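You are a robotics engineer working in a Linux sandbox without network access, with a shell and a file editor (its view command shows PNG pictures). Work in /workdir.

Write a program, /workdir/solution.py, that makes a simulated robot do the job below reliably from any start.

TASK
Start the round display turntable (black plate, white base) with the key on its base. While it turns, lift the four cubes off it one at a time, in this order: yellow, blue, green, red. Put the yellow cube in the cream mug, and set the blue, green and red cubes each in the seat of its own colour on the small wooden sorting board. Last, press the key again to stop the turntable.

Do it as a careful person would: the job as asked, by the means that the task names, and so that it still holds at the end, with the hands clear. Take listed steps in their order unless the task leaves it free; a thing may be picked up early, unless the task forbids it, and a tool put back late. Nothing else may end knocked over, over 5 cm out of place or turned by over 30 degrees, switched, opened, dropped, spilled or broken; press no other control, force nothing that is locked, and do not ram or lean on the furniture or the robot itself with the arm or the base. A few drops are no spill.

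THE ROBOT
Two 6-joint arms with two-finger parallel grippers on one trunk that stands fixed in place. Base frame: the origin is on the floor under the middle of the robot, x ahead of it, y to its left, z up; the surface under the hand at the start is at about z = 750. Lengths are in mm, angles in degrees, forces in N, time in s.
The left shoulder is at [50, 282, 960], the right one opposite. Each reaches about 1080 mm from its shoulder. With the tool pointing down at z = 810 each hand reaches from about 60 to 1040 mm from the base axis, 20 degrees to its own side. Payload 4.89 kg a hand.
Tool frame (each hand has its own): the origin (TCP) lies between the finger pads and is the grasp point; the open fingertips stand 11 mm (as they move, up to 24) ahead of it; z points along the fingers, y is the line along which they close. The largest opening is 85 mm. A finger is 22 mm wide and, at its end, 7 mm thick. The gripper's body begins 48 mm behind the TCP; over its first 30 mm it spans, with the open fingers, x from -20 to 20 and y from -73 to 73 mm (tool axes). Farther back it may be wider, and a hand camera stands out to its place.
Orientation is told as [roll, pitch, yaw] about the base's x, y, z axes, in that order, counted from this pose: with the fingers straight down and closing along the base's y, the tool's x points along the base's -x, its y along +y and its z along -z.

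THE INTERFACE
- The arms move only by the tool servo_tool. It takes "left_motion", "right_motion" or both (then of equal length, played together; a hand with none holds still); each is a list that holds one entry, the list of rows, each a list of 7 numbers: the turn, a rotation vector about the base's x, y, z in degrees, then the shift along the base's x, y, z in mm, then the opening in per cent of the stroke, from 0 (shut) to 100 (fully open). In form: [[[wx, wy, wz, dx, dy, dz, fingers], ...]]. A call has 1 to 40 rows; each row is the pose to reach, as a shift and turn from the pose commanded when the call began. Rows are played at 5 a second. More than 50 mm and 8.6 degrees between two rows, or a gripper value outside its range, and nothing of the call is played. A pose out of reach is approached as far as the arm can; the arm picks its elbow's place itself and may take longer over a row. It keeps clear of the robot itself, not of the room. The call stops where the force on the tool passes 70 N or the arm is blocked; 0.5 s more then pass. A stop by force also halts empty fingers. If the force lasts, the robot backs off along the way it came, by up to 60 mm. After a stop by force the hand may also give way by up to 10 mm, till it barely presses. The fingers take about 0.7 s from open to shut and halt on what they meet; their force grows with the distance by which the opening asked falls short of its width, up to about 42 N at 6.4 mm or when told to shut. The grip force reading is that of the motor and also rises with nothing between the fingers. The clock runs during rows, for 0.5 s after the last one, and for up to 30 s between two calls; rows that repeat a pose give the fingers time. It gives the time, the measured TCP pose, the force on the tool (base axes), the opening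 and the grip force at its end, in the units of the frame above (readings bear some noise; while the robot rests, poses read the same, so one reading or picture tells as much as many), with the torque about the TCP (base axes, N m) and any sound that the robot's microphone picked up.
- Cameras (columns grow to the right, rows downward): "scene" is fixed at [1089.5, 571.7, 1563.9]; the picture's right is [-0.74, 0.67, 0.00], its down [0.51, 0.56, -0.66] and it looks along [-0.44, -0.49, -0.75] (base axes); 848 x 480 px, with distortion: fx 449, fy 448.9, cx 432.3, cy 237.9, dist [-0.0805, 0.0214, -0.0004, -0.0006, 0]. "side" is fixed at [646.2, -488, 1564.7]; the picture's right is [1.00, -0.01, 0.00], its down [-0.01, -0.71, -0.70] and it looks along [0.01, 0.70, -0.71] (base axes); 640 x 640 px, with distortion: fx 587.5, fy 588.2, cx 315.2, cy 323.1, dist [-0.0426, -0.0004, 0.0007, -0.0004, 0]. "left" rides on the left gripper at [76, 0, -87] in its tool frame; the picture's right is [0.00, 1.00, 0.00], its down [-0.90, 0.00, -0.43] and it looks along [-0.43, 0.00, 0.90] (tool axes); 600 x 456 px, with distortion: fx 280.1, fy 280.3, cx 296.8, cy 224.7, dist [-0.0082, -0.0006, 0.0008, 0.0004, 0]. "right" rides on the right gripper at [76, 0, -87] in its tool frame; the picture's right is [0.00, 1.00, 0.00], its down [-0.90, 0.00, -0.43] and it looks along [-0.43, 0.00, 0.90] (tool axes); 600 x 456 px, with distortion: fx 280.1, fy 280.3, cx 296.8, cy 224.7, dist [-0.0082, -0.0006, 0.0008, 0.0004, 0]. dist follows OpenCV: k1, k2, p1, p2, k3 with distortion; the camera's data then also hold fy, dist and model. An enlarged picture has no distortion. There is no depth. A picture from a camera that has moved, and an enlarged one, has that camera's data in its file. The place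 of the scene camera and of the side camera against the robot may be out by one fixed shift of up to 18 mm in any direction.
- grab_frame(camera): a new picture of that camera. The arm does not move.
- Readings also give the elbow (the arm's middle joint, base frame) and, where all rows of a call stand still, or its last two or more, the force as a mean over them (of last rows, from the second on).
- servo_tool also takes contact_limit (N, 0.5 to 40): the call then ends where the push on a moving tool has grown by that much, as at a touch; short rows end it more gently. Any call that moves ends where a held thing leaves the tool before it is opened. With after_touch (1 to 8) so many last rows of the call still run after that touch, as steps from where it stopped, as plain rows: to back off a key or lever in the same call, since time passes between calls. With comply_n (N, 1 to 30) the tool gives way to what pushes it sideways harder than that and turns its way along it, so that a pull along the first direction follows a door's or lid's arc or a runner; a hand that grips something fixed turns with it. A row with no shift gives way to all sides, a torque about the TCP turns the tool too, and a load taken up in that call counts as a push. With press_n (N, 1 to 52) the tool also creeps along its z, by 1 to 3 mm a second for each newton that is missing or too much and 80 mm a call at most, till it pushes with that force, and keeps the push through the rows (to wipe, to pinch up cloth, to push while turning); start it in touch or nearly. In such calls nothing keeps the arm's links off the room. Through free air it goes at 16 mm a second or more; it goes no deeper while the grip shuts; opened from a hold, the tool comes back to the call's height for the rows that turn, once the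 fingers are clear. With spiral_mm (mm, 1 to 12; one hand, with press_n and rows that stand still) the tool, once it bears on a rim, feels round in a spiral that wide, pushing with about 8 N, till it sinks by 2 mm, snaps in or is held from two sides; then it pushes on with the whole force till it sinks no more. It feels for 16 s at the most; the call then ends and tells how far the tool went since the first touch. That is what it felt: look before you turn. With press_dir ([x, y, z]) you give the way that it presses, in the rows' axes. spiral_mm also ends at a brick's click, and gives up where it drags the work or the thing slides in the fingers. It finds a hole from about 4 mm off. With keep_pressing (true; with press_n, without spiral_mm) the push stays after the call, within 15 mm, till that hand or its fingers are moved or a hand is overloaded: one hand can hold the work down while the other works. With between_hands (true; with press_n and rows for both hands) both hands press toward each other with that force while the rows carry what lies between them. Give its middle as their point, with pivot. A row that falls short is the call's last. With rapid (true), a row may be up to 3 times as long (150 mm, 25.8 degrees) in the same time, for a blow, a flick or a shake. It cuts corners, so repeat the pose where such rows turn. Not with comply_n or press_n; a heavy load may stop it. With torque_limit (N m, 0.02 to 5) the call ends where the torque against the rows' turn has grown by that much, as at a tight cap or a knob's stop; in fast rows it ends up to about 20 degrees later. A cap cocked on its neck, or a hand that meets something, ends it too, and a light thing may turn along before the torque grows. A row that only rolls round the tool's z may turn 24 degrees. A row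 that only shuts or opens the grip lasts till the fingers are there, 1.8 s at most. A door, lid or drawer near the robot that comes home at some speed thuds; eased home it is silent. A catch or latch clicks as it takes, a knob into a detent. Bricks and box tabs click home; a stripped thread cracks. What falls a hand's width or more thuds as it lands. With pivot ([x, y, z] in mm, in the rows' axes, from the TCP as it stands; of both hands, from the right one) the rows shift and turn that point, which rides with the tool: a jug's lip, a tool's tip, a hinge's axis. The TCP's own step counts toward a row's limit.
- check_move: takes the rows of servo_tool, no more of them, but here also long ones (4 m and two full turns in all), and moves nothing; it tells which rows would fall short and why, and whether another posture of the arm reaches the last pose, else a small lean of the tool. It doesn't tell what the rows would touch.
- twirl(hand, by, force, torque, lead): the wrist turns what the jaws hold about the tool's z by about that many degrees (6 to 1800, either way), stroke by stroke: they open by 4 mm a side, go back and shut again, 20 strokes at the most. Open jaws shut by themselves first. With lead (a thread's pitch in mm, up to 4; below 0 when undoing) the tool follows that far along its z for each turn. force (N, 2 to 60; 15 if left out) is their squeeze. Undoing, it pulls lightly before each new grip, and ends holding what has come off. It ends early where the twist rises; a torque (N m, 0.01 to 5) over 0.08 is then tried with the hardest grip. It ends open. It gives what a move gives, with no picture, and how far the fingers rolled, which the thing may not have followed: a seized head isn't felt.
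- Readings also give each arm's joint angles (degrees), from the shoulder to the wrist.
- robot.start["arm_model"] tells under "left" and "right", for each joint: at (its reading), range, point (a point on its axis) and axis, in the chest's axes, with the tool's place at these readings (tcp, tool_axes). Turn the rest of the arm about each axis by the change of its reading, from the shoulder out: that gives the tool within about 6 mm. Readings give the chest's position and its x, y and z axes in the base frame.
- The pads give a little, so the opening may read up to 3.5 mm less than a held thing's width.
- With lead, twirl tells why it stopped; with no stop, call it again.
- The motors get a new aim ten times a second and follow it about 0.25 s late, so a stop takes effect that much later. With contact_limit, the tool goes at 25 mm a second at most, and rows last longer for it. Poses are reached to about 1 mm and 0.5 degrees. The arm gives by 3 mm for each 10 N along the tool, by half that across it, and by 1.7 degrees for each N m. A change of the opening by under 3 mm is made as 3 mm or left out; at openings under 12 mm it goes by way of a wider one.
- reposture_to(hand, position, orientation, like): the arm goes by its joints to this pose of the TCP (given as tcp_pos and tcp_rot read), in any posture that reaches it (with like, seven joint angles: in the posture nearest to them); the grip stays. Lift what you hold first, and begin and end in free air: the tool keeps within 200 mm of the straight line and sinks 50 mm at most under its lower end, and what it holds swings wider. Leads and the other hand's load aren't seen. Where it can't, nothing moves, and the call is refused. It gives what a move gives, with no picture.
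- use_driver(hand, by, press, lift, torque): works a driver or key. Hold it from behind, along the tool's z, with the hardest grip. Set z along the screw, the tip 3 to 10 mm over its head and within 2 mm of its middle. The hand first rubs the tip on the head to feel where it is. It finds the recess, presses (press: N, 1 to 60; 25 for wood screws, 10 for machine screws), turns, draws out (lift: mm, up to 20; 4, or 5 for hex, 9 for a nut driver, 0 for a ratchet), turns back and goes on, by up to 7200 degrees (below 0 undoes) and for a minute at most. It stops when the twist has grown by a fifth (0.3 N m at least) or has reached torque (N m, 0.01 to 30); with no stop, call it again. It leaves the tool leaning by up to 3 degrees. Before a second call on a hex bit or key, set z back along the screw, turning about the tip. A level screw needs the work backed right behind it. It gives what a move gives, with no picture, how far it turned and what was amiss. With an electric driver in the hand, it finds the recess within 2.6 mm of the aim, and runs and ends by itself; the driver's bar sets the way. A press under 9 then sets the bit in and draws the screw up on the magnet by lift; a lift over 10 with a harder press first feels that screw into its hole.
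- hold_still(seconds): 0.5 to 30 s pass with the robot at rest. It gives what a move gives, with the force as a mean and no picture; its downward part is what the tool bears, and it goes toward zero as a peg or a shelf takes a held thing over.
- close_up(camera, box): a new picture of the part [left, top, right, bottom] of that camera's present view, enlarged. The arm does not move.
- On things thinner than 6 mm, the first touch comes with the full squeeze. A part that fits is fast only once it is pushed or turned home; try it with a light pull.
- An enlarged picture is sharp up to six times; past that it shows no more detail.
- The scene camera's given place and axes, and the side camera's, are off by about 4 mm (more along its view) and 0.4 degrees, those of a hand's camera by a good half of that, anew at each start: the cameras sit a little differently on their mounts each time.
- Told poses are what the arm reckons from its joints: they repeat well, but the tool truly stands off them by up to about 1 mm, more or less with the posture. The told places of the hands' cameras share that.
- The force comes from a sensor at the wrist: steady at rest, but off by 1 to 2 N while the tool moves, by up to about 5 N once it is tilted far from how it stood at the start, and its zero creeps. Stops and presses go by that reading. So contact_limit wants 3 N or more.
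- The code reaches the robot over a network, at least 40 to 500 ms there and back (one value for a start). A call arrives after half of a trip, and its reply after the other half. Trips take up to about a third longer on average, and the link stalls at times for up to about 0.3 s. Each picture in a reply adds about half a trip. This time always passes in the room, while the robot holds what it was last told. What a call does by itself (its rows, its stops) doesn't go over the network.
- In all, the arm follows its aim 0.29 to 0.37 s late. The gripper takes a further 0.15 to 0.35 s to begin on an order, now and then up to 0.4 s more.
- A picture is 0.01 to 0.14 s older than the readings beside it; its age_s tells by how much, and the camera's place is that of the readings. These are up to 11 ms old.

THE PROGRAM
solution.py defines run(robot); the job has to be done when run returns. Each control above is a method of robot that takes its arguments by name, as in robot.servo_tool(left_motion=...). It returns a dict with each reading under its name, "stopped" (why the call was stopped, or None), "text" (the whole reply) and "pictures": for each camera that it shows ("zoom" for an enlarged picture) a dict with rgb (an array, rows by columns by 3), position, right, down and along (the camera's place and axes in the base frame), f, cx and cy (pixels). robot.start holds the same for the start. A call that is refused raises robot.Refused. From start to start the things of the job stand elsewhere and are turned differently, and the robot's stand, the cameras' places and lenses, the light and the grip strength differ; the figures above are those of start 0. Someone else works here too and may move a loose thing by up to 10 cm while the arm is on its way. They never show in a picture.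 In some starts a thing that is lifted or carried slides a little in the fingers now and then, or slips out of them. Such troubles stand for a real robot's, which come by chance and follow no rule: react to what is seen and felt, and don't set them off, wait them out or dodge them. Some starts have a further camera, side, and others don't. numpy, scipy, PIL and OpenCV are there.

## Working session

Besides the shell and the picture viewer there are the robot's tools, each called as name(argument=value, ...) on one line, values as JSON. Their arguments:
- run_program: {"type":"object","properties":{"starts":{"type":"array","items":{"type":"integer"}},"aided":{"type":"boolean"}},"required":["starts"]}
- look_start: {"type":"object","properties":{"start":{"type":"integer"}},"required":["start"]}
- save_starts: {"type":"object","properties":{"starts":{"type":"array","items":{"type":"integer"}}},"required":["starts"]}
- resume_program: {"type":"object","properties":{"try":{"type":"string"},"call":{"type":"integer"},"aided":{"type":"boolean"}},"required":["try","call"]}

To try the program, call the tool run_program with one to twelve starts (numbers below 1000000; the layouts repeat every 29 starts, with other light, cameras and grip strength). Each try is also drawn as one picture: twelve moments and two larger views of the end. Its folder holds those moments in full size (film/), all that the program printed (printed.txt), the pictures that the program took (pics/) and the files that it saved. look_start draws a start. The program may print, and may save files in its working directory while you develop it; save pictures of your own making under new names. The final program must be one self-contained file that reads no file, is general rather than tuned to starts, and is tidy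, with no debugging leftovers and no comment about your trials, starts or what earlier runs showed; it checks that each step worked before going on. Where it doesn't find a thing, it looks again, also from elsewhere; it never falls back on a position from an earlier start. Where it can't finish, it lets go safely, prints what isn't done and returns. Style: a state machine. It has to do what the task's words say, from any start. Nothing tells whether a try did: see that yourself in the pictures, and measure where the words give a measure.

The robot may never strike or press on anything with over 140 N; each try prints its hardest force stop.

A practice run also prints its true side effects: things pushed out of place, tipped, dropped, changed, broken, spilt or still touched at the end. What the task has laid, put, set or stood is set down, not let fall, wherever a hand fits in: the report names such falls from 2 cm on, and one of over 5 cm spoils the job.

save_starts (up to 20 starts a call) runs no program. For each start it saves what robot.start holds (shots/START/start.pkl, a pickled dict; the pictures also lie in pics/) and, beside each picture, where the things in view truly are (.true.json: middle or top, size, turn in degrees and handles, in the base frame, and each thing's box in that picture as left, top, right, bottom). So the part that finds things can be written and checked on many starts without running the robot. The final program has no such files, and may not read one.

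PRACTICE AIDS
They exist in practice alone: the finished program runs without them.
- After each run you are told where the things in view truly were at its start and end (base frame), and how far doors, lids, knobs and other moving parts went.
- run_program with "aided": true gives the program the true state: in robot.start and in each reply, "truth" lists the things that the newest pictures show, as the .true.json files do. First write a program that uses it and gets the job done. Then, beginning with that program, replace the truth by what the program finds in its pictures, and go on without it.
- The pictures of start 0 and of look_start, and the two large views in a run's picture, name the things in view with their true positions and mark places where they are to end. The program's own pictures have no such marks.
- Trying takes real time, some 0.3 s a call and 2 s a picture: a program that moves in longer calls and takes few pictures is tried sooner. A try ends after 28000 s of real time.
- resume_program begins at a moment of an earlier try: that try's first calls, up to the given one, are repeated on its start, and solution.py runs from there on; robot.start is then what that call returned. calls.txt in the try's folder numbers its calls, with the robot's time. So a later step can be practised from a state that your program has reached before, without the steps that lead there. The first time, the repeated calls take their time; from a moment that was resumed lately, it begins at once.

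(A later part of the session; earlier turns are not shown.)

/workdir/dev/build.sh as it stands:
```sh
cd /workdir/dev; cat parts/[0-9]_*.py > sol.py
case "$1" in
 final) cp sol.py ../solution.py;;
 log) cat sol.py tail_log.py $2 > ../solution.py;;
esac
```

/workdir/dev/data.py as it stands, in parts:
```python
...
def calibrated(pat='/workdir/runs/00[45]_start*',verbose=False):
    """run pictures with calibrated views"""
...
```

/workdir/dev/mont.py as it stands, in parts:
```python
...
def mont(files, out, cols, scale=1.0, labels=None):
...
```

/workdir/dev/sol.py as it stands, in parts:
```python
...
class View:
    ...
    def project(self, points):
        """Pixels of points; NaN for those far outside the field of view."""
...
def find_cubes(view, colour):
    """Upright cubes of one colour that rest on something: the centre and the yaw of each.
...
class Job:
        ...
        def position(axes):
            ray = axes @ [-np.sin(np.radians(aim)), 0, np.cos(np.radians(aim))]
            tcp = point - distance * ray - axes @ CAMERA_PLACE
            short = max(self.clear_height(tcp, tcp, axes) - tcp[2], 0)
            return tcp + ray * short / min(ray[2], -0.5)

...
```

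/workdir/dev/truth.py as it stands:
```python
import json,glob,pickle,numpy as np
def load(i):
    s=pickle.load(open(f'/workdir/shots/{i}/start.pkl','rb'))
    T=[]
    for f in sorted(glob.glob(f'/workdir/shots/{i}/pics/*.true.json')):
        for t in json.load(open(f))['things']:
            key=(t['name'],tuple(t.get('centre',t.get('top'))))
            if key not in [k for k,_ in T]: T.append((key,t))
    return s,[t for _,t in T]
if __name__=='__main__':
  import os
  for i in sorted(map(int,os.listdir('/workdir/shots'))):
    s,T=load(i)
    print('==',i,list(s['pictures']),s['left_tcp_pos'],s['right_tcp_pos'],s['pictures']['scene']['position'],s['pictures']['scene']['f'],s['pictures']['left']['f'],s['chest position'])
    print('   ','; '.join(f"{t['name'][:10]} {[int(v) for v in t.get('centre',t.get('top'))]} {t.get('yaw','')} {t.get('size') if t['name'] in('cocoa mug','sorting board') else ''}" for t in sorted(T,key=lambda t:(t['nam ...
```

```bash
cd /workdir/dev; cat parts/4_job.py
```

```text
# ---------------------------------------------------------------------------- the job

class State(Enum):
    SURVEY = auto()
    START = auto()
    PICK = auto()
    PLACE = auto()
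    CHECK = auto()
    STOP = auto()
    SEARCH = auto()
    GIVE_UP = auto()
    DONE = auto()


class Lost(Trouble):
    """A thing is not where it was last seen."""

    def __init__(self, name):
        super().__init__(f"the {name} is not seen where it was expected")
        self.name = name


Held = namedtuple("Held", "centre pitch")  # a cube in the tool frame
Grasp = namedtuple("Grasp", "centre yaw tilt angle")  # angle: the plate's turn since the cube was seen
Obstacle = namedtuple("Obstacle", "centre radius top")
Search = namedtuple("Search", "name leads outlooks resume")


def distance_to_way(point, start, end):
    way = at_height(end - start, 0)
    share = np.clip((point - start) @ way / max(way @ way, 1e-6), 0, 1)
    return apart(point, start + share * way)


def grasp_position(centre, axes):
    """Where the TCP stands to hold a cube by its upper half."""
    depth = GRASP_DEPTH - 8 * np.hypot(*axes[:2, 2])
    return centre + (CUBE / 2 - depth) * UP - FINGERTIP * axes[:, 2]


class Job:
    """The state machine. Each state does one step, checks it and names the next state."""

    def __init__(self, robot):
        self.robot = robot
        pictures = robot.start["pictures"]
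        self.hands = [Hand(robot, side) for side in ("left", "right")]
        self.hand = None  # the one that works; the other is parked
        self.fixed_cameras = [name for name in ("scene", "side") if name in pictures]
        self.first_views = [View(pictures[name]) for name in self.fixed_cameras]
        self.first_views += [hand.view_of(pictures[hand.side]) for hand in self.hands if hand.side in pictures]
        self.places = {}  # the last sighting of each thing
        self.to_do = list(ORDER)
        self.held = None
        self.started = False
        self.turning = False  # None while it is not known
        self.mark = None  # time and bearing of the plate's mark
        self.mark_steps = []  # (seconds, degrees) between sightings of the mark
        self.sought = None
        self.attempt = 0  # earlier visits to the present state for the present cube

    def run(self):
        steps = {State.SURVEY: self.survey, State.START: self.start, State.PICK: self.pick,
                 State.PLACE: self.place, State.CHECK: self.check, State.STOP: self.stop,
                 State.SEARCH: self.search, State.GIVE_UP: self.give_up}
        visits = Counter()
        state = State.SURVEY
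        while state is not State.DONE:
            self.attempt = visits[state, len(self.to_do)]
            visits[state, len(self.to_do)] += 1
            if self.attempt >= MOST_VISITS:
                print(f"{state.name} does not succeed.")
                state = State.GIVE_UP
            try:
                state = steps[state]()
            except (Trouble, self.robot.Refused) as trouble:
                print(f"{state.name}: {trouble}")
                state = self.recover(state, trouble)
        self.report()

    def recover(self, state, trouble):
        """The state to go on with after a step has failed."""
        if self.held and self.hand.gap < HELD_GAP[0]:
            print(f"The {self.cube} has slipped out of the fingers.")
            self.note_let_go()
            return State.CHECK
        if isinstance(trouble, Lost):
            return self.seek(trouble.name, state)
        return state

    def report(self):
        undone = [] if self.started else ["starting the turntable"]
        undone += [f"placing the {colour} cube" for colour in self.to_do]
        undone += [] if self.turning is False else ["stopping the turntable"]
        print("Not done: " + ", ".join(undone) + "." if undone else "The job is done.")

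    # ---- what is known

    @property
    def colour(self):
        return self.to_do[0]

    @property
    def cube(self):
        return f"{self.colour} cube"

    @property
    def target(self):
        return f"{self.colour} seat" if self.colour in SEATED else "mug"

    @property
    def plate(self):
        return self.places["turntable"].position

    @property
    def speed(self):
        """The plate's speed in degrees a second; long intervals count most."""
        seconds, degrees = np.array(self.mark_steps or [(1.0, 0.0)]).T
        return seconds @ degrees / (seconds @ seconds)

    def on_plate(self, centre):
        return centre[2] > PLATE_TOP + CUBE / 2 - 1 and apart(centre, self.plate) < PLATE_RADIUS

    def detect(self, name, view):
        """Sightings of the named thing in a view, best first, as far as they lie in the work place."""
        if name == "turntable":
            return find_turntable(view)
        if name.endswith("cube"):
            way = self.plate, self.places[self.target].position
            found = find_cubes(view, name.split()[0])
            return [seen for seen in found if distance_to_way(seen.position, *way) < STRAY_CUBE]
        found = find_mug(view) if name == "mug" else find_seats(view, name.split()[0])
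        return [seen for seen in found if apart(seen.position, self.plate) < WORK_RADIUS]

    def sight(self, name, view):
        """Note where a view shows the named thing. Returns how far off it was expected."""
        found = self.detect(name, view)
        if not found:
            raise Lost(name)
        before, self.places[name] = self.places[name], found[0]
        return apart(before.position, found[0].position)

    def note_let_go(self):
        """The cube has left the hand and is taken to lie below it."""
        self.held = None
        self.places[self.cube] = Sighting(at_height(self.hand.position, RESTING_HEIGHTS[0]), 0.0, 0.0)

    def obstacles(self):
        stacked = len(self.to_do) - bool(self.held)
        shapes = {"turntable": [(PLATE_RADIUS + 5, PLATE_TOP), (0.71 * CUBE, PLATE_TOP + CUBE * stacked)],
                  "key": [(25, KEY_TOP)], "mug": [(MUG_RADIUS + 10, MUG_RIM)]}
        for colour in SEATED:
            filled = [] if colour in self.to_do else [(0.6 * CUBE, SEAT_FLOOR + CUBE)]
            shapes[f"{colour} seat"] = [(SEAT_WIDTH, BOARD_TOP), *filled]
        return [Obstacle(self.places[name].position, *shape)
                for name in shapes if name in self.places for shape in shapes[name]]

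    # ---- getting about

    def clear_height(self, start, end, axes):
        """The height at which the TCP takes the hand and its load over all between two points."""
        tops = [obstacle.top for obstacle in self.obstacles()
                if distance_to_way(obstacle.centre, start, end) < obstacle.radius + HAND_RADIUS]
        lowest = (HAND_CORNERS @ axes[2]).min()
        if self.held:
            lowest = min(lowest, self.held.centre @ axes[2] - 0.7 * CUBE)
        return max([SEAT_FLOOR + CUBE, *tops]) + CLEARANCE - lowest

    def travel(self, position, axes):
        """Go up as far as is needed, across, and down to the pose."""
        start, frame = self.hand.aim
        clear = max(self.clear_height(start, position, tool) for tool in (frame, axes))
        corners = [(at_height(start, clear), frame)] if start[2] < clear else []
        corners += [(at_height(position, clear), axes)] if position[2] < clear else []
        self.hand.move(*corners, (position, axes))

    def park(self, hand):
        start, frame = hand.aim
        rest = at_height(hand.arm.base[:2] + PARKING * [1, hand.arm.side], PARKING_HEIGHT)
        hand.move((at_height(start, max(start[2], SAFE_HEIGHT)), frame), (rest, pointing(0)))

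    def use(self, hand):
        """Make this the working hand and get the other out of its way."""
        if hand is not self.hand:
            self.park(next(other for other in self.hands if other is not hand))
            self.hand = hand

    def choose_hand(self, *points):
        """Work with the hand that has to lean least to stand over the points. Returns that lean."""
        def lean(arm):
            tilts = [arm.least_tilt(arm.azimuth(point), lambda _: [point + 40 * UP, point + 130 * UP])
                     for point in points]
            return MOST_TILT if None in tilts else max(tilts)

        def effort(hand):
            return leans[hand] + 0.02 * apart(points[0], hand.arm.base) + 8 * (hand is not self.hand)

        leans = {hand: lean(hand.arm) for hand in ([self.hand] if self.held else self.hands)}
        self.use(min(leans, key=effort))
        return leans[self.hand]

    def hover(self, point, distance, aim, yaw=None, tilt=0.0):
        """Bring the camera to where it sees point from that distance, aim degrees off the fingers.

        Repeated attempts look from somewhat different places.
        """
        distance += 25 * (self.attempt % 3)
        tilt += 5 * (self.attempt % 2)

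        def position(axes):
            ray = axes @ [-np.sin(np.radians(aim)), 0, np.cos(np.radians(aim))]
            tcp = point - distance * ray - axes @ CAMERA_PLACE
            short = max(self.clear_height(tcp, tcp, axes) - tcp[2], 0)
            return tcp + ray * short / min(ray[2], -0.5)

        arm = self.hand.arm
        for yaw in (arm.azimuth(point) if yaw is None else yaw, arm.azimuth(point)):
            lean = arm.least_tilt(yaw, lambda axes: [position(axes)], tilt)
            if lean is not None:
                return self.travel(position(pointing(yaw, lean)), pointing(yaw, lean))
        raise Trouble("the place to look from is out of reach")

    # ---- finding things

    def survey(self):
        """Find the turntable, the mug and the seats in the first pictures."""
        for name in ("turntable", "mug", *(f"{colour} seat" for colour in SEATED)):
            if name not in self.places:
                found = best_first([seen for view in self.first_views for seen in self.detect(name, view)])
                if not found:
                    raise Lost(name)
                self.places[name] = found[0]
        return State.START

    def fixed_view(self, camera):
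        if self.hand and not self.held:
            self.park(self.hand)
        return View(self.robot.grab_frame(camera=camera)["pictures"][camera])

    def sweep_view(self, hand, inward, tilt):
        self.use(hand)
        yaw = -hand.arm.side * inward
        self.travel(at_height(hand.arm.base + SWEEP_RADIUS * heading(yaw), SWEEP_HEIGHT), pointing(yaw, tilt))
        return hand.look()

    def seek(self, name, resume):
        """Plan the search for a thing: its last place first, then whatever other viewpoints suggest."""
        hands = [self.hand] if self.held else sorted(self.hands, key=lambda hand: hand is not self.hand)
        outlooks = [partial(self.fixed_view, camera) for camera in self.fixed_cameras]
        outlooks += [partial(self.sweep_view, hand, inward, tilt)
                     for hand in hands for inward in (25, 55, -5) for tilt in (0, 30)]
        self.sought = Search(name, [self.places[name]] if name in self.places else [], outlooks, resume)
        return State.SEARCH

    def search(self):
        """Look down on each lead from well above until the lost thing shows."""
        name, leads, outlooks, resume = self.sought
        while leads or outlooks:
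            if not leads:
                leads += self.detect(name, outlooks.pop(0)())[:1]
                continue
            lead = leads.pop(0).position
            self.choose_hand(lead)
            self.hover(lead, FAR_LOOK, 12, tilt=9)
            if not self.held:
                self.hand.set_opening(OPEN)
            found = self.detect(name, self.hand.look())
            if found:
                self.places[name] = found[0]
                return resume
        print(f"The {name} is nowhere to be seen.")
        return State.GIVE_UP

    # ---- the turntable

    def note_mark(self, view, time):
        """Follow the plate's mark. Returns how far it lies off a steady turn, 0 if that is not told."""
        angle = mark_angle(view, self.plate)
        if angle is None:
            return 0.0
        before, self.mark = self.mark, (time, angle)
        if before is None:
            return 0.0
        seconds = time - before[0]
        surprise = wrap(angle - before[1] - self.speed * seconds)
        if not self.mark_steps or abs(surprise) < 15 + seconds:
            self.mark_steps.append((seconds, self.speed * seconds + surprise))
        return surprise

    def watch_plate(self):
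        """Tell from the plate's mark whether it turns, and how fast."""
        self.hover(self.plate, NEAR_LOOK, 14, self.hand.yaw)
        self.mark, self.mark_steps = None, []
        for _ in range(5):
            view, time = self.hand.timed_look()
            self.sight("turntable", view)
            self.note_mark(view, time)
            if self.mark_steps:
                break
        self.turning = bool(abs(self.speed) > 3)

    def find_key_below(self):
        """Stand over the key, the fingers closing toward the plate's axis, and see it from there."""
        self.choose_hand(self.plate)
        key = self.places.get("key")
        for attempt in range(5):
            if key:
                azimuth = self.hand.arm.azimuth(key.position)
                axes = pointing(azimuth + wrap(key.yaw + 90 - azimuth, 180))
                height = max(self.clear_height(key.position, key.position, axes), KEY_TOP + 110)
                self.travel(at_height(key.position, height + 15 * (self.attempt % 3)), axes)
            else:
                self.hover(self.plate, NEAR_LOOK + 20 * attempt, 14, tilt=6 * attempt)
            self.hand.set_opening(OPEN)
            view = self.hand.look()
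            self.sight("turntable", view)
            expected, key = key, next(iter(find_key(view, self.plate)), None)
            if key:
                self.places["key"] = key
                if expected and apart(expected.position, key.position) < 10:
                    return key
        raise Trouble("the key is not seen")

    def press_key(self):
        key, hand = self.find_key_below(), self.hand
        height, axes = hand.aim[0][2], hand.aim[1]
        ready = key.position + heading(key.yaw) + (FINGERTIP + 11) * UP
        hand.set_opening(SHUT)
        hand.move((at_height(ready, height), axes))
        blocked = hand.feel(ready, 8)
        if not blocked:
            self.turning = None
            depths = [*np.arange(1.5, 21.1, 1.5), 13, 1]
            hand.play([(ready - depth * UP, axes, SHUT) for depth in depths], contact_limit=6, after_touch=2)
        hand.move((at_height(ready, height), axes), step=25.0)
        hand.set_opening(OPEN)
        if blocked:
            raise Trouble("something was in the way above the key")

    def switch(self, on):
        """Press the key unless the plate already does as wanted, then see what it does."""
        if self.turning is None:
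            self.watch_plate()
        if self.turning != on:
            self.press_key()
            self.watch_plate()
        if self.turning != on:
            raise Trouble("the plate does not turn" if on else "the plate still turns")

    def start(self):
        self.switch(on=True)
        self.started = True
        return State.PICK

    def stop(self):
        self.switch(on=False)
        self.park(self.hand)
        return State.DONE

    # ---- picking

    def carried(self, cube, angle):
        """A cube's centre and yaw after the plate has turned on by angle."""
        if not self.on_plate(cube.position):
            return cube.position, cube.yaw
        return self.plate + turn(angle * UP) @ (cube.position - self.plate), cube.yaw + angle

    def haunt(self, cube):
        """The point that a cube keeps near: the plate's axis if it rides on the plate."""
        return at_height(self.plate, cube.position[2]) if self.on_plate(cube.position) else cube.position

    def plan_grasp(self, cube, tilt):
        """The roomiest grasp that the arm reaches; on the plate that includes when to shut."""
        arm, obstacles = self.hand.arm, self.obstacles()
        riding = self.on_plate(cube.position)
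        if riding and apart(cube.position, self.plate) < CUBE:
            obstacles = [obstacle for obstacle in obstacles if apart(obstacle.centre, self.plate) > 1]
        sweep = 0.25 * self.speed if riding else 0.0

        def cost(grasp):
            parts = grasp.centre + HAND_PARTS @ turn(grasp.yaw * UP).T
            crowding = sum(max(obstacle.radius + 15 - apart(part, obstacle.centre), 0)
                           for part in parts for obstacle in obstacles if part[2] < obstacle.top + 1)
            return (crowding + 0.1 * abs(wrap(grasp.yaw + sweep - arm.azimuth(grasp.centre)))
                    + 0.03 * abs(wrap(grasp.yaw - self.hand.yaw)) + 0.02 * apart(grasp.centre, arm.base))

        options = []
        for angle in np.arange(0.0, 360.0, 5.0) if riding else [0.0]:
            centre, yaw = self.carried(cube, angle)
            offset = wrap(yaw - arm.azimuth(centre), 90)
            options += [Grasp(centre, arm.azimuth(centre) + twist, tilt, angle)
                        for twist in (offset, offset - np.copysign(90, offset))]
        for grasp in sorted(options, key=cost)[:4]:
            lean = arm.least_tilt(grasp.yaw, lambda axes: [grasp_position(grasp.centre, axes) + 60 * UP], tilt)
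            if lean is not None:
                return grasp._replace(tilt=lean)
        raise Trouble(f"the {self.cube} is out of reach")

    def pick(self):
        """Hover over the next cube, see it afresh, and lift it if it is where it was expected."""
        stacked = at_height(self.plate, PLATE_TOP + CUBE * (len(self.to_do) - 0.5))
        cube = self.places.setdefault(self.cube, Sighting(stacked, 0.0, 0.0))
        tilt = self.choose_hand(cube.position, self.places[self.target].position)
        expected = self.haunt(cube)
        self.hover(expected, CUBE_LOOK, 20, self.plan_grasp(cube, tilt).yaw)
        self.hand.set_opening(OPEN)
        view, time = self.hand.timed_look()
        if self.on_plate(cube.position):
            self.sight("turntable", view)
            if abs(self.note_mark(view, time)) > 45:
                self.turning = None
                return State.START
        self.sight(self.cube, view)
        cube = self.places[self.cube]
        if np.linalg.norm(self.haunt(cube) - expected) > 20:
            return State.PICK
        self.take(cube, time, self.plan_grasp(cube, tilt))
        return State.PLACE

    def await_turn(self, cube, seen_at, grasp):
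        """Wait till the plate has nearly brought the cube round.

        Returns the delay to keep before shutting, and how far the plate will have turned by then.
        """
        least = DIVE_TIME + 2 * ROW_TIME
        if not self.on_plate(cube.position):
            return least, 0.0
        # A cube on the plate's axis shows the same pose after each quarter turn.
        period = (90 if apart(cube.position, self.plate) < 4 else 360) / abs(self.speed)
        while True:
            begin = self.hand.next_motion_time() - seen_at
            delay = (grasp.angle / self.speed - begin - least) % period + least
            if delay < 5.5:
                return delay, self.speed * (begin + delay)
            self.hand.wait(min(delay - 5.0, 30.0))

    def take(self, cube, seen_at, grasp):
        """Come down on a cube, going along with the plate, shut the fingers and lift it."""
        hand = self.hand
        speed = self.speed if self.on_plate(cube.position) else 0.0

        def pose(seconds, angle):
            """The hand's pose so long after the order to shut, given the plate's angle at that order."""
            swept = speed * min(seconds, FOLLOW_TIME)
            axes = pointing(grasp.yaw + swept, grasp.tilt)
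            moments = -DIVE_TIME, -DIVE_TIME + 0.6, LIFT_TIME, LIFT_TIME + 0.6
            height = np.interp(seconds, moments, [GRASP_DEPTH + 9, 0, 0, 30])
            return grasp_position(self.carried(cube, angle + swept)[0], axes) + height * UP, axes

        ready, axes = pose(-DIVE_TIME, grasp.angle)
        hand.opening = GRASP_OPENING
        self.travel(at_height(ready, self.clear_height(ready, ready, axes)), axes)
        if hand.feel(ready, 8):
            raise Trouble(f"something was in the way above the {self.cube}")
        delay, angle = self.await_turn(cube, seen_at, grasp)
        times = ROW_TIME * np.arange(1, round((delay + LIFT_TIME) / ROW_TIME) + 5) - delay
        stopped = hand.play([(*pose(max(t, -DIVE_TIME), angle), SHUT if t > 0 else GRASP_OPENING) for t in times])
        position, axes = pose(0, angle)
        if not stopped and HELD_GAP[0] < hand.gap < HELD_GAP[1]:
            self.held = Held(axes.T @ (self.carried(cube, angle)[0] - position), grasp.tilt)
            return
        if not stopped and hand.gap > HELD_GAP[1]:
            hand.feel(at_height(hand.aim[0], position[2] - 2), 4, 15)
        hand.set_opening(GRASP_OPENING)
        hand.rise(40)
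        raise Trouble(stopped or f"the fingers did not shut squarely on the {self.cube}")

    # ---- placing

    def check_grip(self):
        if self.hand.gap < HELD_GAP[0]:
            raise Trouble("the fingers are empty")

    def place(self):
        """Hover over the cube's target, see both afresh, and set the cube down there."""
        target = self.places[self.target]
        yaw = self.hand.arm.azimuth(target.position)
        if self.colour in SEATED:
            yaw += wrap(target.yaw - yaw, 90)
            self.hover(target.position, NEAR_LOOK, 13, yaw, max(self.held.pitch, 0.0))
        else:
            self.hover(target.position, RIM_LOOK, 12)
        self.check_grip()
        view = self.hand.look()
        self.note_held(view)
        if self.sight(self.target, view) > 25:
            return State.PLACE
        if self.colour in SEATED:
            self.put_in_seat(self.places[self.target], yaw)
        else:
            self.put_in_mug(self.places["mug"].position)
        return State.CHECK

    def note_held(self, view):
        """See how the cube sits between the fingers now."""
        for seen in find_held_cube(View(view.picture, *self.hand.mount()), self.colour, *self.held)[:1]:
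            swung = abs(seen.yaw - self.held.pitch) > 6
            self.held = Held(seen.position, seen.yaw if swung else self.held.pitch)

    def bring_over(self, centre, yaw):
        """Bring the held cube's centre to a point, as level as the arm's reach allows."""
        tilt = self.hand.arm.least_tilt(yaw, lambda axes: [centre - axes @ self.held.centre], self.held.pitch)
        if tilt is None:
            raise Trouble(f"the {self.target} is out of reach")
        axes = pointing(yaw, tilt)
        position = centre - axes @ self.held.centre
        self.hand.move((position + 10 * UP, axes), (position, axes), step=20.0)
        self.check_grip()

    def lower_held(self, centre, creep):
        """Take the held cube straight to a point. Returns its centre's height at a touch, or None."""
        touched = self.hand.feel(centre - self.hand.aim[1] @ self.held.centre, 4, creep)
        self.check_grip()
        return (self.hand.position + self.hand.axes @ self.held.centre)[2] if touched else None

    def release(self, opening, rise):
        self.note_let_go()
        self.hand.set_opening(opening)
        self.hand.rise(rise)

    def put_in_mug(self, mug):
        """Reach into the mug until the fingers' flanks meet its rim, ease off and let go."""
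        yaw = self.hand.arm.azimuth(mug)
        # Leaning fingers need more room on the near side of the mouth.
        mouth = mug + heading(yaw) * np.clip(0.5 * self.held.pitch, 0, 9)
        self.bring_over(mouth + CUBE * UP, yaw)
        height = self.lower_held(at_height(mouth, MUG_FLOOR + CUBE), 60)
        if height is None or height > MUG_RIM - CUBE / 2 + 3:
            raise Trouble("the cube has met the mug's rim" if height else "no mug was felt")
        self.hand.rise(6)
        self.release(MUG_OPENING, 65)

    def put_in_seat(self, seat, yaw):
        """Lower the cube into its seat and let go once it stands on the floor."""
        seated = seat.position + CUBE / 2 * UP
        self.bring_over(seated + (CUBE + 5) * UP, yaw + wrap(seat.yaw - yaw, 90))
        height = self.lower_held(seated - 6 * UP, 22)
        if height is None or not -4 < height - seated[2] < 7:
            raise Trouble("the cube has not come down on the seat's floor")
        self.release(SEAT_OPENING, 35)

    def lies_in_target(self, farther):
        target = self.places[self.target]
        if self.colour in SEATED:
            self.hover(target.position, CUBE_LOOK + farther, 22, self.hand.yaw)
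            return sits_in_seat(self.hand.look(), self.colour, target)
        self.hover(target.position, MUG_LOOK + 2 * farther, 3)
        view = self.hand.look()
        self.sight("mug", view)
        return shows_in_mug(view, self.places["mug"].position, self.colour)

    def check(self):
        """See that the cube lies in its target; if it does not, it is sought and taken again."""
        if self.lies_in_target(0) or self.lies_in_target(70):
            print(f"The {self.cube} is in the {self.target}.")
            self.to_do.pop(0)
            return State.PICK if self.to_do else State.STOP
        print(f"The {self.cube} is not seen in the {self.target}.")
        return self.seek(self.cube, State.PICK)

    # ---- giving up

    def put_back(self):
        """Bring the held cube over the middle of the plate."""
        self.hover(self.plate, NEAR_LOOK, 13, tilt=self.held.pitch)
        self.sight("turntable", self.hand.look())
        axes = self.hand.aim[1]
        position = self.plate - axes @ self.held.centre
        self.travel(at_height(position, self.clear_height(position, position, axes)), axes)

    def set_down(self):
        """Lower the held cube onto whatever is below it and let go."""
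        self.hand.feel(at_height(self.hand.aim[0], TABLE + FINGERTIP), 4, np.inf)
        self.release(GRASP_OPENING, 50)

    def give_up(self):
        """Leave things safe: nothing in the hand, the plate at rest and the hand clear."""
        steps = [self.put_back, self.set_down] if self.held else []
        steps += [] if self.turning is False else [partial(self.switch, on=False)]
        steps += [lambda: self.park(self.hand)] if self.hand else []
        for step in steps:
            try:
                step()
            except (Trouble, self.robot.Refused) as trouble:
                print(f"GIVE_UP: {trouble}")
        return State.DONE


def run(robot):
    Job(robot).run()
```

```bash
cd /workdir/dev; sh build.sh log; cat t_view.py runs.py summ.py; cat ../runs/012_start19/printed.txt; grep -n "grab_frame" ../runs/012_start19/trace.txt | sed -n 10,40p | cut -c1-150; ls ../runs/012_start19/pics | tail -40
```

```text
import sol,numpy as np,cv2,sys
from data import *
from mont import mont
ims=[]
for f in sys.argv[1:]:
    for e in calibrated('/workdir/runs/'+f.split('/')[0]):
        if not e['file'].endswith(f): continue
        v=e['view']; tag,_,col=e['tag'].partition(':')
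        if tag=='place':
            s=sol.find_seats(v,col)[0]; pts=sol.seat_edges([*s.position[:2],s.yaw,34])[0]
        else:
            s=sol.find_cubes(v,col)[0]; pts,_,r=sol.cube_edges(v.eye,s.position,sol.turn(s.yaw*sol.UP)); pts=pts[r.any(axis=1)]
        print(f,s); px=v.project(pts); c0=np.maximum(px.mean(0).astype(int)-55,0)
        im=cv2.resize(np.uint8(v.rgb[...,::-1][c0[1]:c0[1]+110,c0[0]:c0[0]+110]),None,fx=5,fy=5,interpolation=cv2.INTER_NEAREST)
        for p in (px-c0+0.5)*5: cv2.circle(im,tuple(p.astype(int)),2,(255,0,255),-1)
        ims.append(im)
mont(ims,'/tmp/m.png',3,0.8)
import pickle,glob,cv2,numpy as np,os
def load_run(d):
    """list of (tag, camera name, picture dict, last readings, truth)"""
    log=pickle.load(open(d+'/log.pkl','rb')); files=sorted(glob.glob(d+'/pics/*.png'))
    out=[];last=None;used=set()
    for e in log:
        if 'left_tcp_pos' in e['reply']: last=e['reply']
        for c,p in e['pics'].items():
            f=next(f for f in files if f not in used and f.endswith('_'+c+'.png')); used.add(f)
            out.append(dict(tag=e['tag'],cam=c,pic=p,file=f,last=last,truth=e['reply'].get('truth')))
    return out
def rgb(e):
    e['pic']['rgb']=cv2.imread(e['file'])[:,:,::-1].copy(); return e['pic']
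import sys,glob,re,os
for d in sorted(glob.glob('/workdir/runs/'+sys.argv[1]+'_start*'),key=lambda d:int(d.split('start')[1])):
    L=open(d+'/trace.txt').read().split('\n')
    held=[re.sub(r'[\[\]\(\),]','',l.split('held ')[1]) for l in L if '> held' in l and 'None' not in l]
    pairs=[]
    for a,b in zip(held[::2],held[1::2]):
        a,b=[list(map(float,x.split())) for x in (a,b)]; pairs.append('(%.1f %.1f %.1f %.0f|%.0f)'%(b[0]-a[0],b[1]-a[1],b[2]-a[2],b[3]-a[3],a[3]))
    touch=[re.search(r'\[[-\d.]+, [-\d.]+, ([\d.]+)\]',l).group(1) for l in L if re.search(r'put_in_\w+/(lower_held/)?feel',l)]
    stops=[l[:150] for l in L if 'stopped in' in l and 'changed by as much' not in l]
    print(d.split('/')[-1],' '.join(pairs),touch,stops)
PLAN {'blue': ('travel', 0.96), 'yellow': ('over', 0.21), 'red': ('over', 0.51)}
PLACE: INJECTED drop at [841.4, 15.9, 896.0]
The yellow cube has slipped out of the fingers.
The yellow cube is in the mug.
PLACE: INJECTED drop at [439.8, -220.1, 859.1]
The blue cube has slipped out of the fingers.
The blue cube is not seen in the blue seat.
PICK: the blue cube is not seen where it was expected
PICK: the blue cube is not seen where it was expected
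PICK: the blue cube is not seen where it was expected
PICK: the blue cube is not seen where it was expected
PICK: the blue cube is not seen where it was expected
The blue cube is in the blue seat.
The green cube is in the green seat.
PLACE: INJECTED drop at [502.5, -162.7, 827.8]
The red cube has slipped out of the fingers.
The red cube is in the red seat.
The job is done.
73:43 grab_frame check:blue
76:46 grab_frame search:blue
80:49 grab_frame pick:blue
83:52 grab_frame search:blue
87:55 grab_frame pick:blue
90:58 grab_frame search:blue
94:61 grab_frame pick:blue
97:64 grab_frame search:blue
101:67 grab_frame pick:blue
104:70 grab_frame search:blue
108:73 grab_frame pick:blue
111:76 grab_frame search:blue
115:79 grab_frame pick:blue
123:85 grab_frame place:blue
133:91 grab_frame check:blue
138:95 grab_frame pick:green
148:101 grab_frame place:green
158:107 grab_frame check:green
163:111 grab_frame pick:red
172:117 grab_frame place:red
179:120 grab_frame check:red
182:123 grab_frame stop/press_key/find_key_below
194:132 grab_frame stop/watch_plate
198:135 grab_frame stop/watch_plate
074_right.json
074_right.png
078_right.json
078_right.png
082_right.json
082_right.png
085_right.json
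085_right.png
089_right.json
089_right.png
092_right.json
092_right.png
096_right.json
096_right.png
099_right.json
099_right.png
103_right.json
103_right.png
110_right.json
110_right.png
117_right.json
117_right.png
122_right.json
122_right.png
129_right.json
129_right.png
136_right.json
136_right.png
140_right.json
140_right.png
148_right.json
148_right.png
152_right.json
152_right.png
155_right.json
155_right.png
166_right.json
166_right.png
169_right.json
169_right.png
```

```bash
cd /workdir/dev; cat data.py mont.py; cat > t_merge.py <<'E'
import sol,numpy as np,cv2,sys
from data import *
from mont import mont
ims=[]
for e in calibrated('/workdir/runs/012_start19'):
    tag,_,col=e['tag'].partition(':')
    if col!='blue' or tag not in('pick','search'): continue
    v=e['view']
    print(e['file'][-14:],tag,[(s.position.round(1).tolist(),round(s.yaw,1),round(s.score,2)) for s in sol.find_cubes(v,'blue')[:2]])
    c=v.project(np.array([440,-200,780.])); 
    if np.isnan(c).any(): continue
    c0=np.maximum(c.astype(int)-90,0)
    im=cv2.resize(np.uint8(v.rgb[...,::-1][c0[1]:c0[1]+180,c0[0]:c0[0]+180]),(360,360),interpolation=cv2.INTER_NEAREST)
    ims.append(im)
mont(ims[:12],'/tmp/m.png',4,1)
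E
python t_merge.py
```

```text
"""All saved pictures with truth: yields dict(tag, cam, pic, last, T, src)"""
import glob,numpy as np,pickle,os
from truth import load; from runs import load_run,rgb
def mugxy(T):
    for t in T:
        if t['name']=='cocoa mug': return np.array(t['top'][:2])
    for m in T:
        if m['name']=='mug': a=np.radians(m['yaw']); return np.array([m['centre'][0]-19*np.cos(a),m['centre'][1]-19*np.sin(a)])
def shots():
    for i in sorted(map(int,os.listdir('/workdir/shots'))):
        s,T=load(i)
        for c,p in s['pictures'].items(): yield dict(tag='start',cam=c,pic=p,last=s,T=T,src=i,now=T)
def runs(pat='/workdir/runs/00[45]_start*'):
    for d in sorted(glob.glob(pat)):
        i=int(d.split('start')[1]); s,T=load(i%29)
        for e in load_run(d):
            if e['tag']=='start' or e['cam']=='zoom': continue
            rgb(e); yield dict(tag=e['tag'],cam=e['cam'],pic=e['pic'],last=e['last'],T=T+(e['truth'] or []),src=i,now=e['truth'],file=e['file'])
import sol
from scipy.spatial.transform import Rotation as Rot
def tool(last,h): return np.array(last[h+'_tcp_pos']),Rot.from_euler('xyz',last[h+'_tcp_rot'],degrees=True).as_matrix()@sol.FINGERS_DOWN
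def calibrated(pat='/workdir/runs/00[45]_start*',verbose=False):
    """run pictures with calibrated views"""
    import itertools
    for src,es in itertools.groupby(runs(pat),key=lambda e:e['file'].split('/')[3]):
        es=list(es); M={}
        for e in es:
            h=e['cam']
            if h in('left','right') and e['last'][h+'_finger_gap']>84:
                m=sol.find_camera_mount(e['pic'],e['last'][h+'_finger_gap'])
                if verbose: print(src,e['tag'],h,(m[0]-sol.CAMERA_PLACE).round(2),sol.turn_between(sol.CAMERA_AXES,m[1]).round(2),round(m[2],2))
                if h not in M or m[2]>M[h][2]: M[h]=m
        for e in es:
            h=e['cam']
            if h not in M: continue
            p,R=tool(e['last'],h); e['mount']=M[h]; e['tool']=p,R
            e['view']=sol.View(e['pic'],p+R@M[h][0],R@M[h][1]); yield e
import sys, cv2, numpy as np
def mont(files, out, cols, scale=1.0, labels=None):
    ims=[cv2.imread(f) if isinstance(f,str) else f for f in files]
    ims=[cv2.resize(i,None,fx=scale,fy=scale,interpolation=cv2.INTER_AREA if scale<1 else cv2.INTER_CUBIC) for i in ims]
    h=max(i.shape[0] for i in ims); w=max(i.shape[1] for i in ims)
    rows=(len(ims)+cols-1)//cols
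    M=np.zeros((rows*h,cols*w,3),np.uint8)
    for k,i in enumerate(ims):
        r,c=divmod(k,cols); M[r*h:r*h+i.shape[0],c*w:c*w+i.shape[1]]=i
        if labels: cv2.putText(M,str(labels[k]),(c*w+5,r*h+22),0,0.7,(0,255,255),2)
    cv2.imwrite(out,M)
/046_right.png pick [([648.0, -59.4, 862.0], np.float64(-7.0), np.float64(0.94)), ([648.0, -59.4, 862.0], np.float64(-7.0), np.float64(0.94))]
/063_right.png search [([438.3, -220.3, 781.0], np.float64(44.6), np.float64(0.71))]
/067_right.png pick []
/071_right.png search [([439.2, -220.8, 781.0], np.float64(43.0), np.float64(0.68))]
/074_right.png pick []
/078_right.png search [([441.5, -219.0, 771.0], np.float64(43.5), np.float64(0.74))]
/082_right.png pick []
/085_right.png search [([438.3, -220.7, 781.0], np.float64(44.2), np.float64(0.68))]
/089_right.png pick []
/092_right.png search [([438.9, -220.3, 781.0], np.float64(43.5), np.float64(0.72))]
/096_right.png pick []
/099_right.png search [([439.2, -220.6, 781.0], np.float64(42.3), np.float64(0.76))]
/103_right.png pick [([438.1, -220.5, 781.0], np.float64(46.0), np.float64(0.83))]
```

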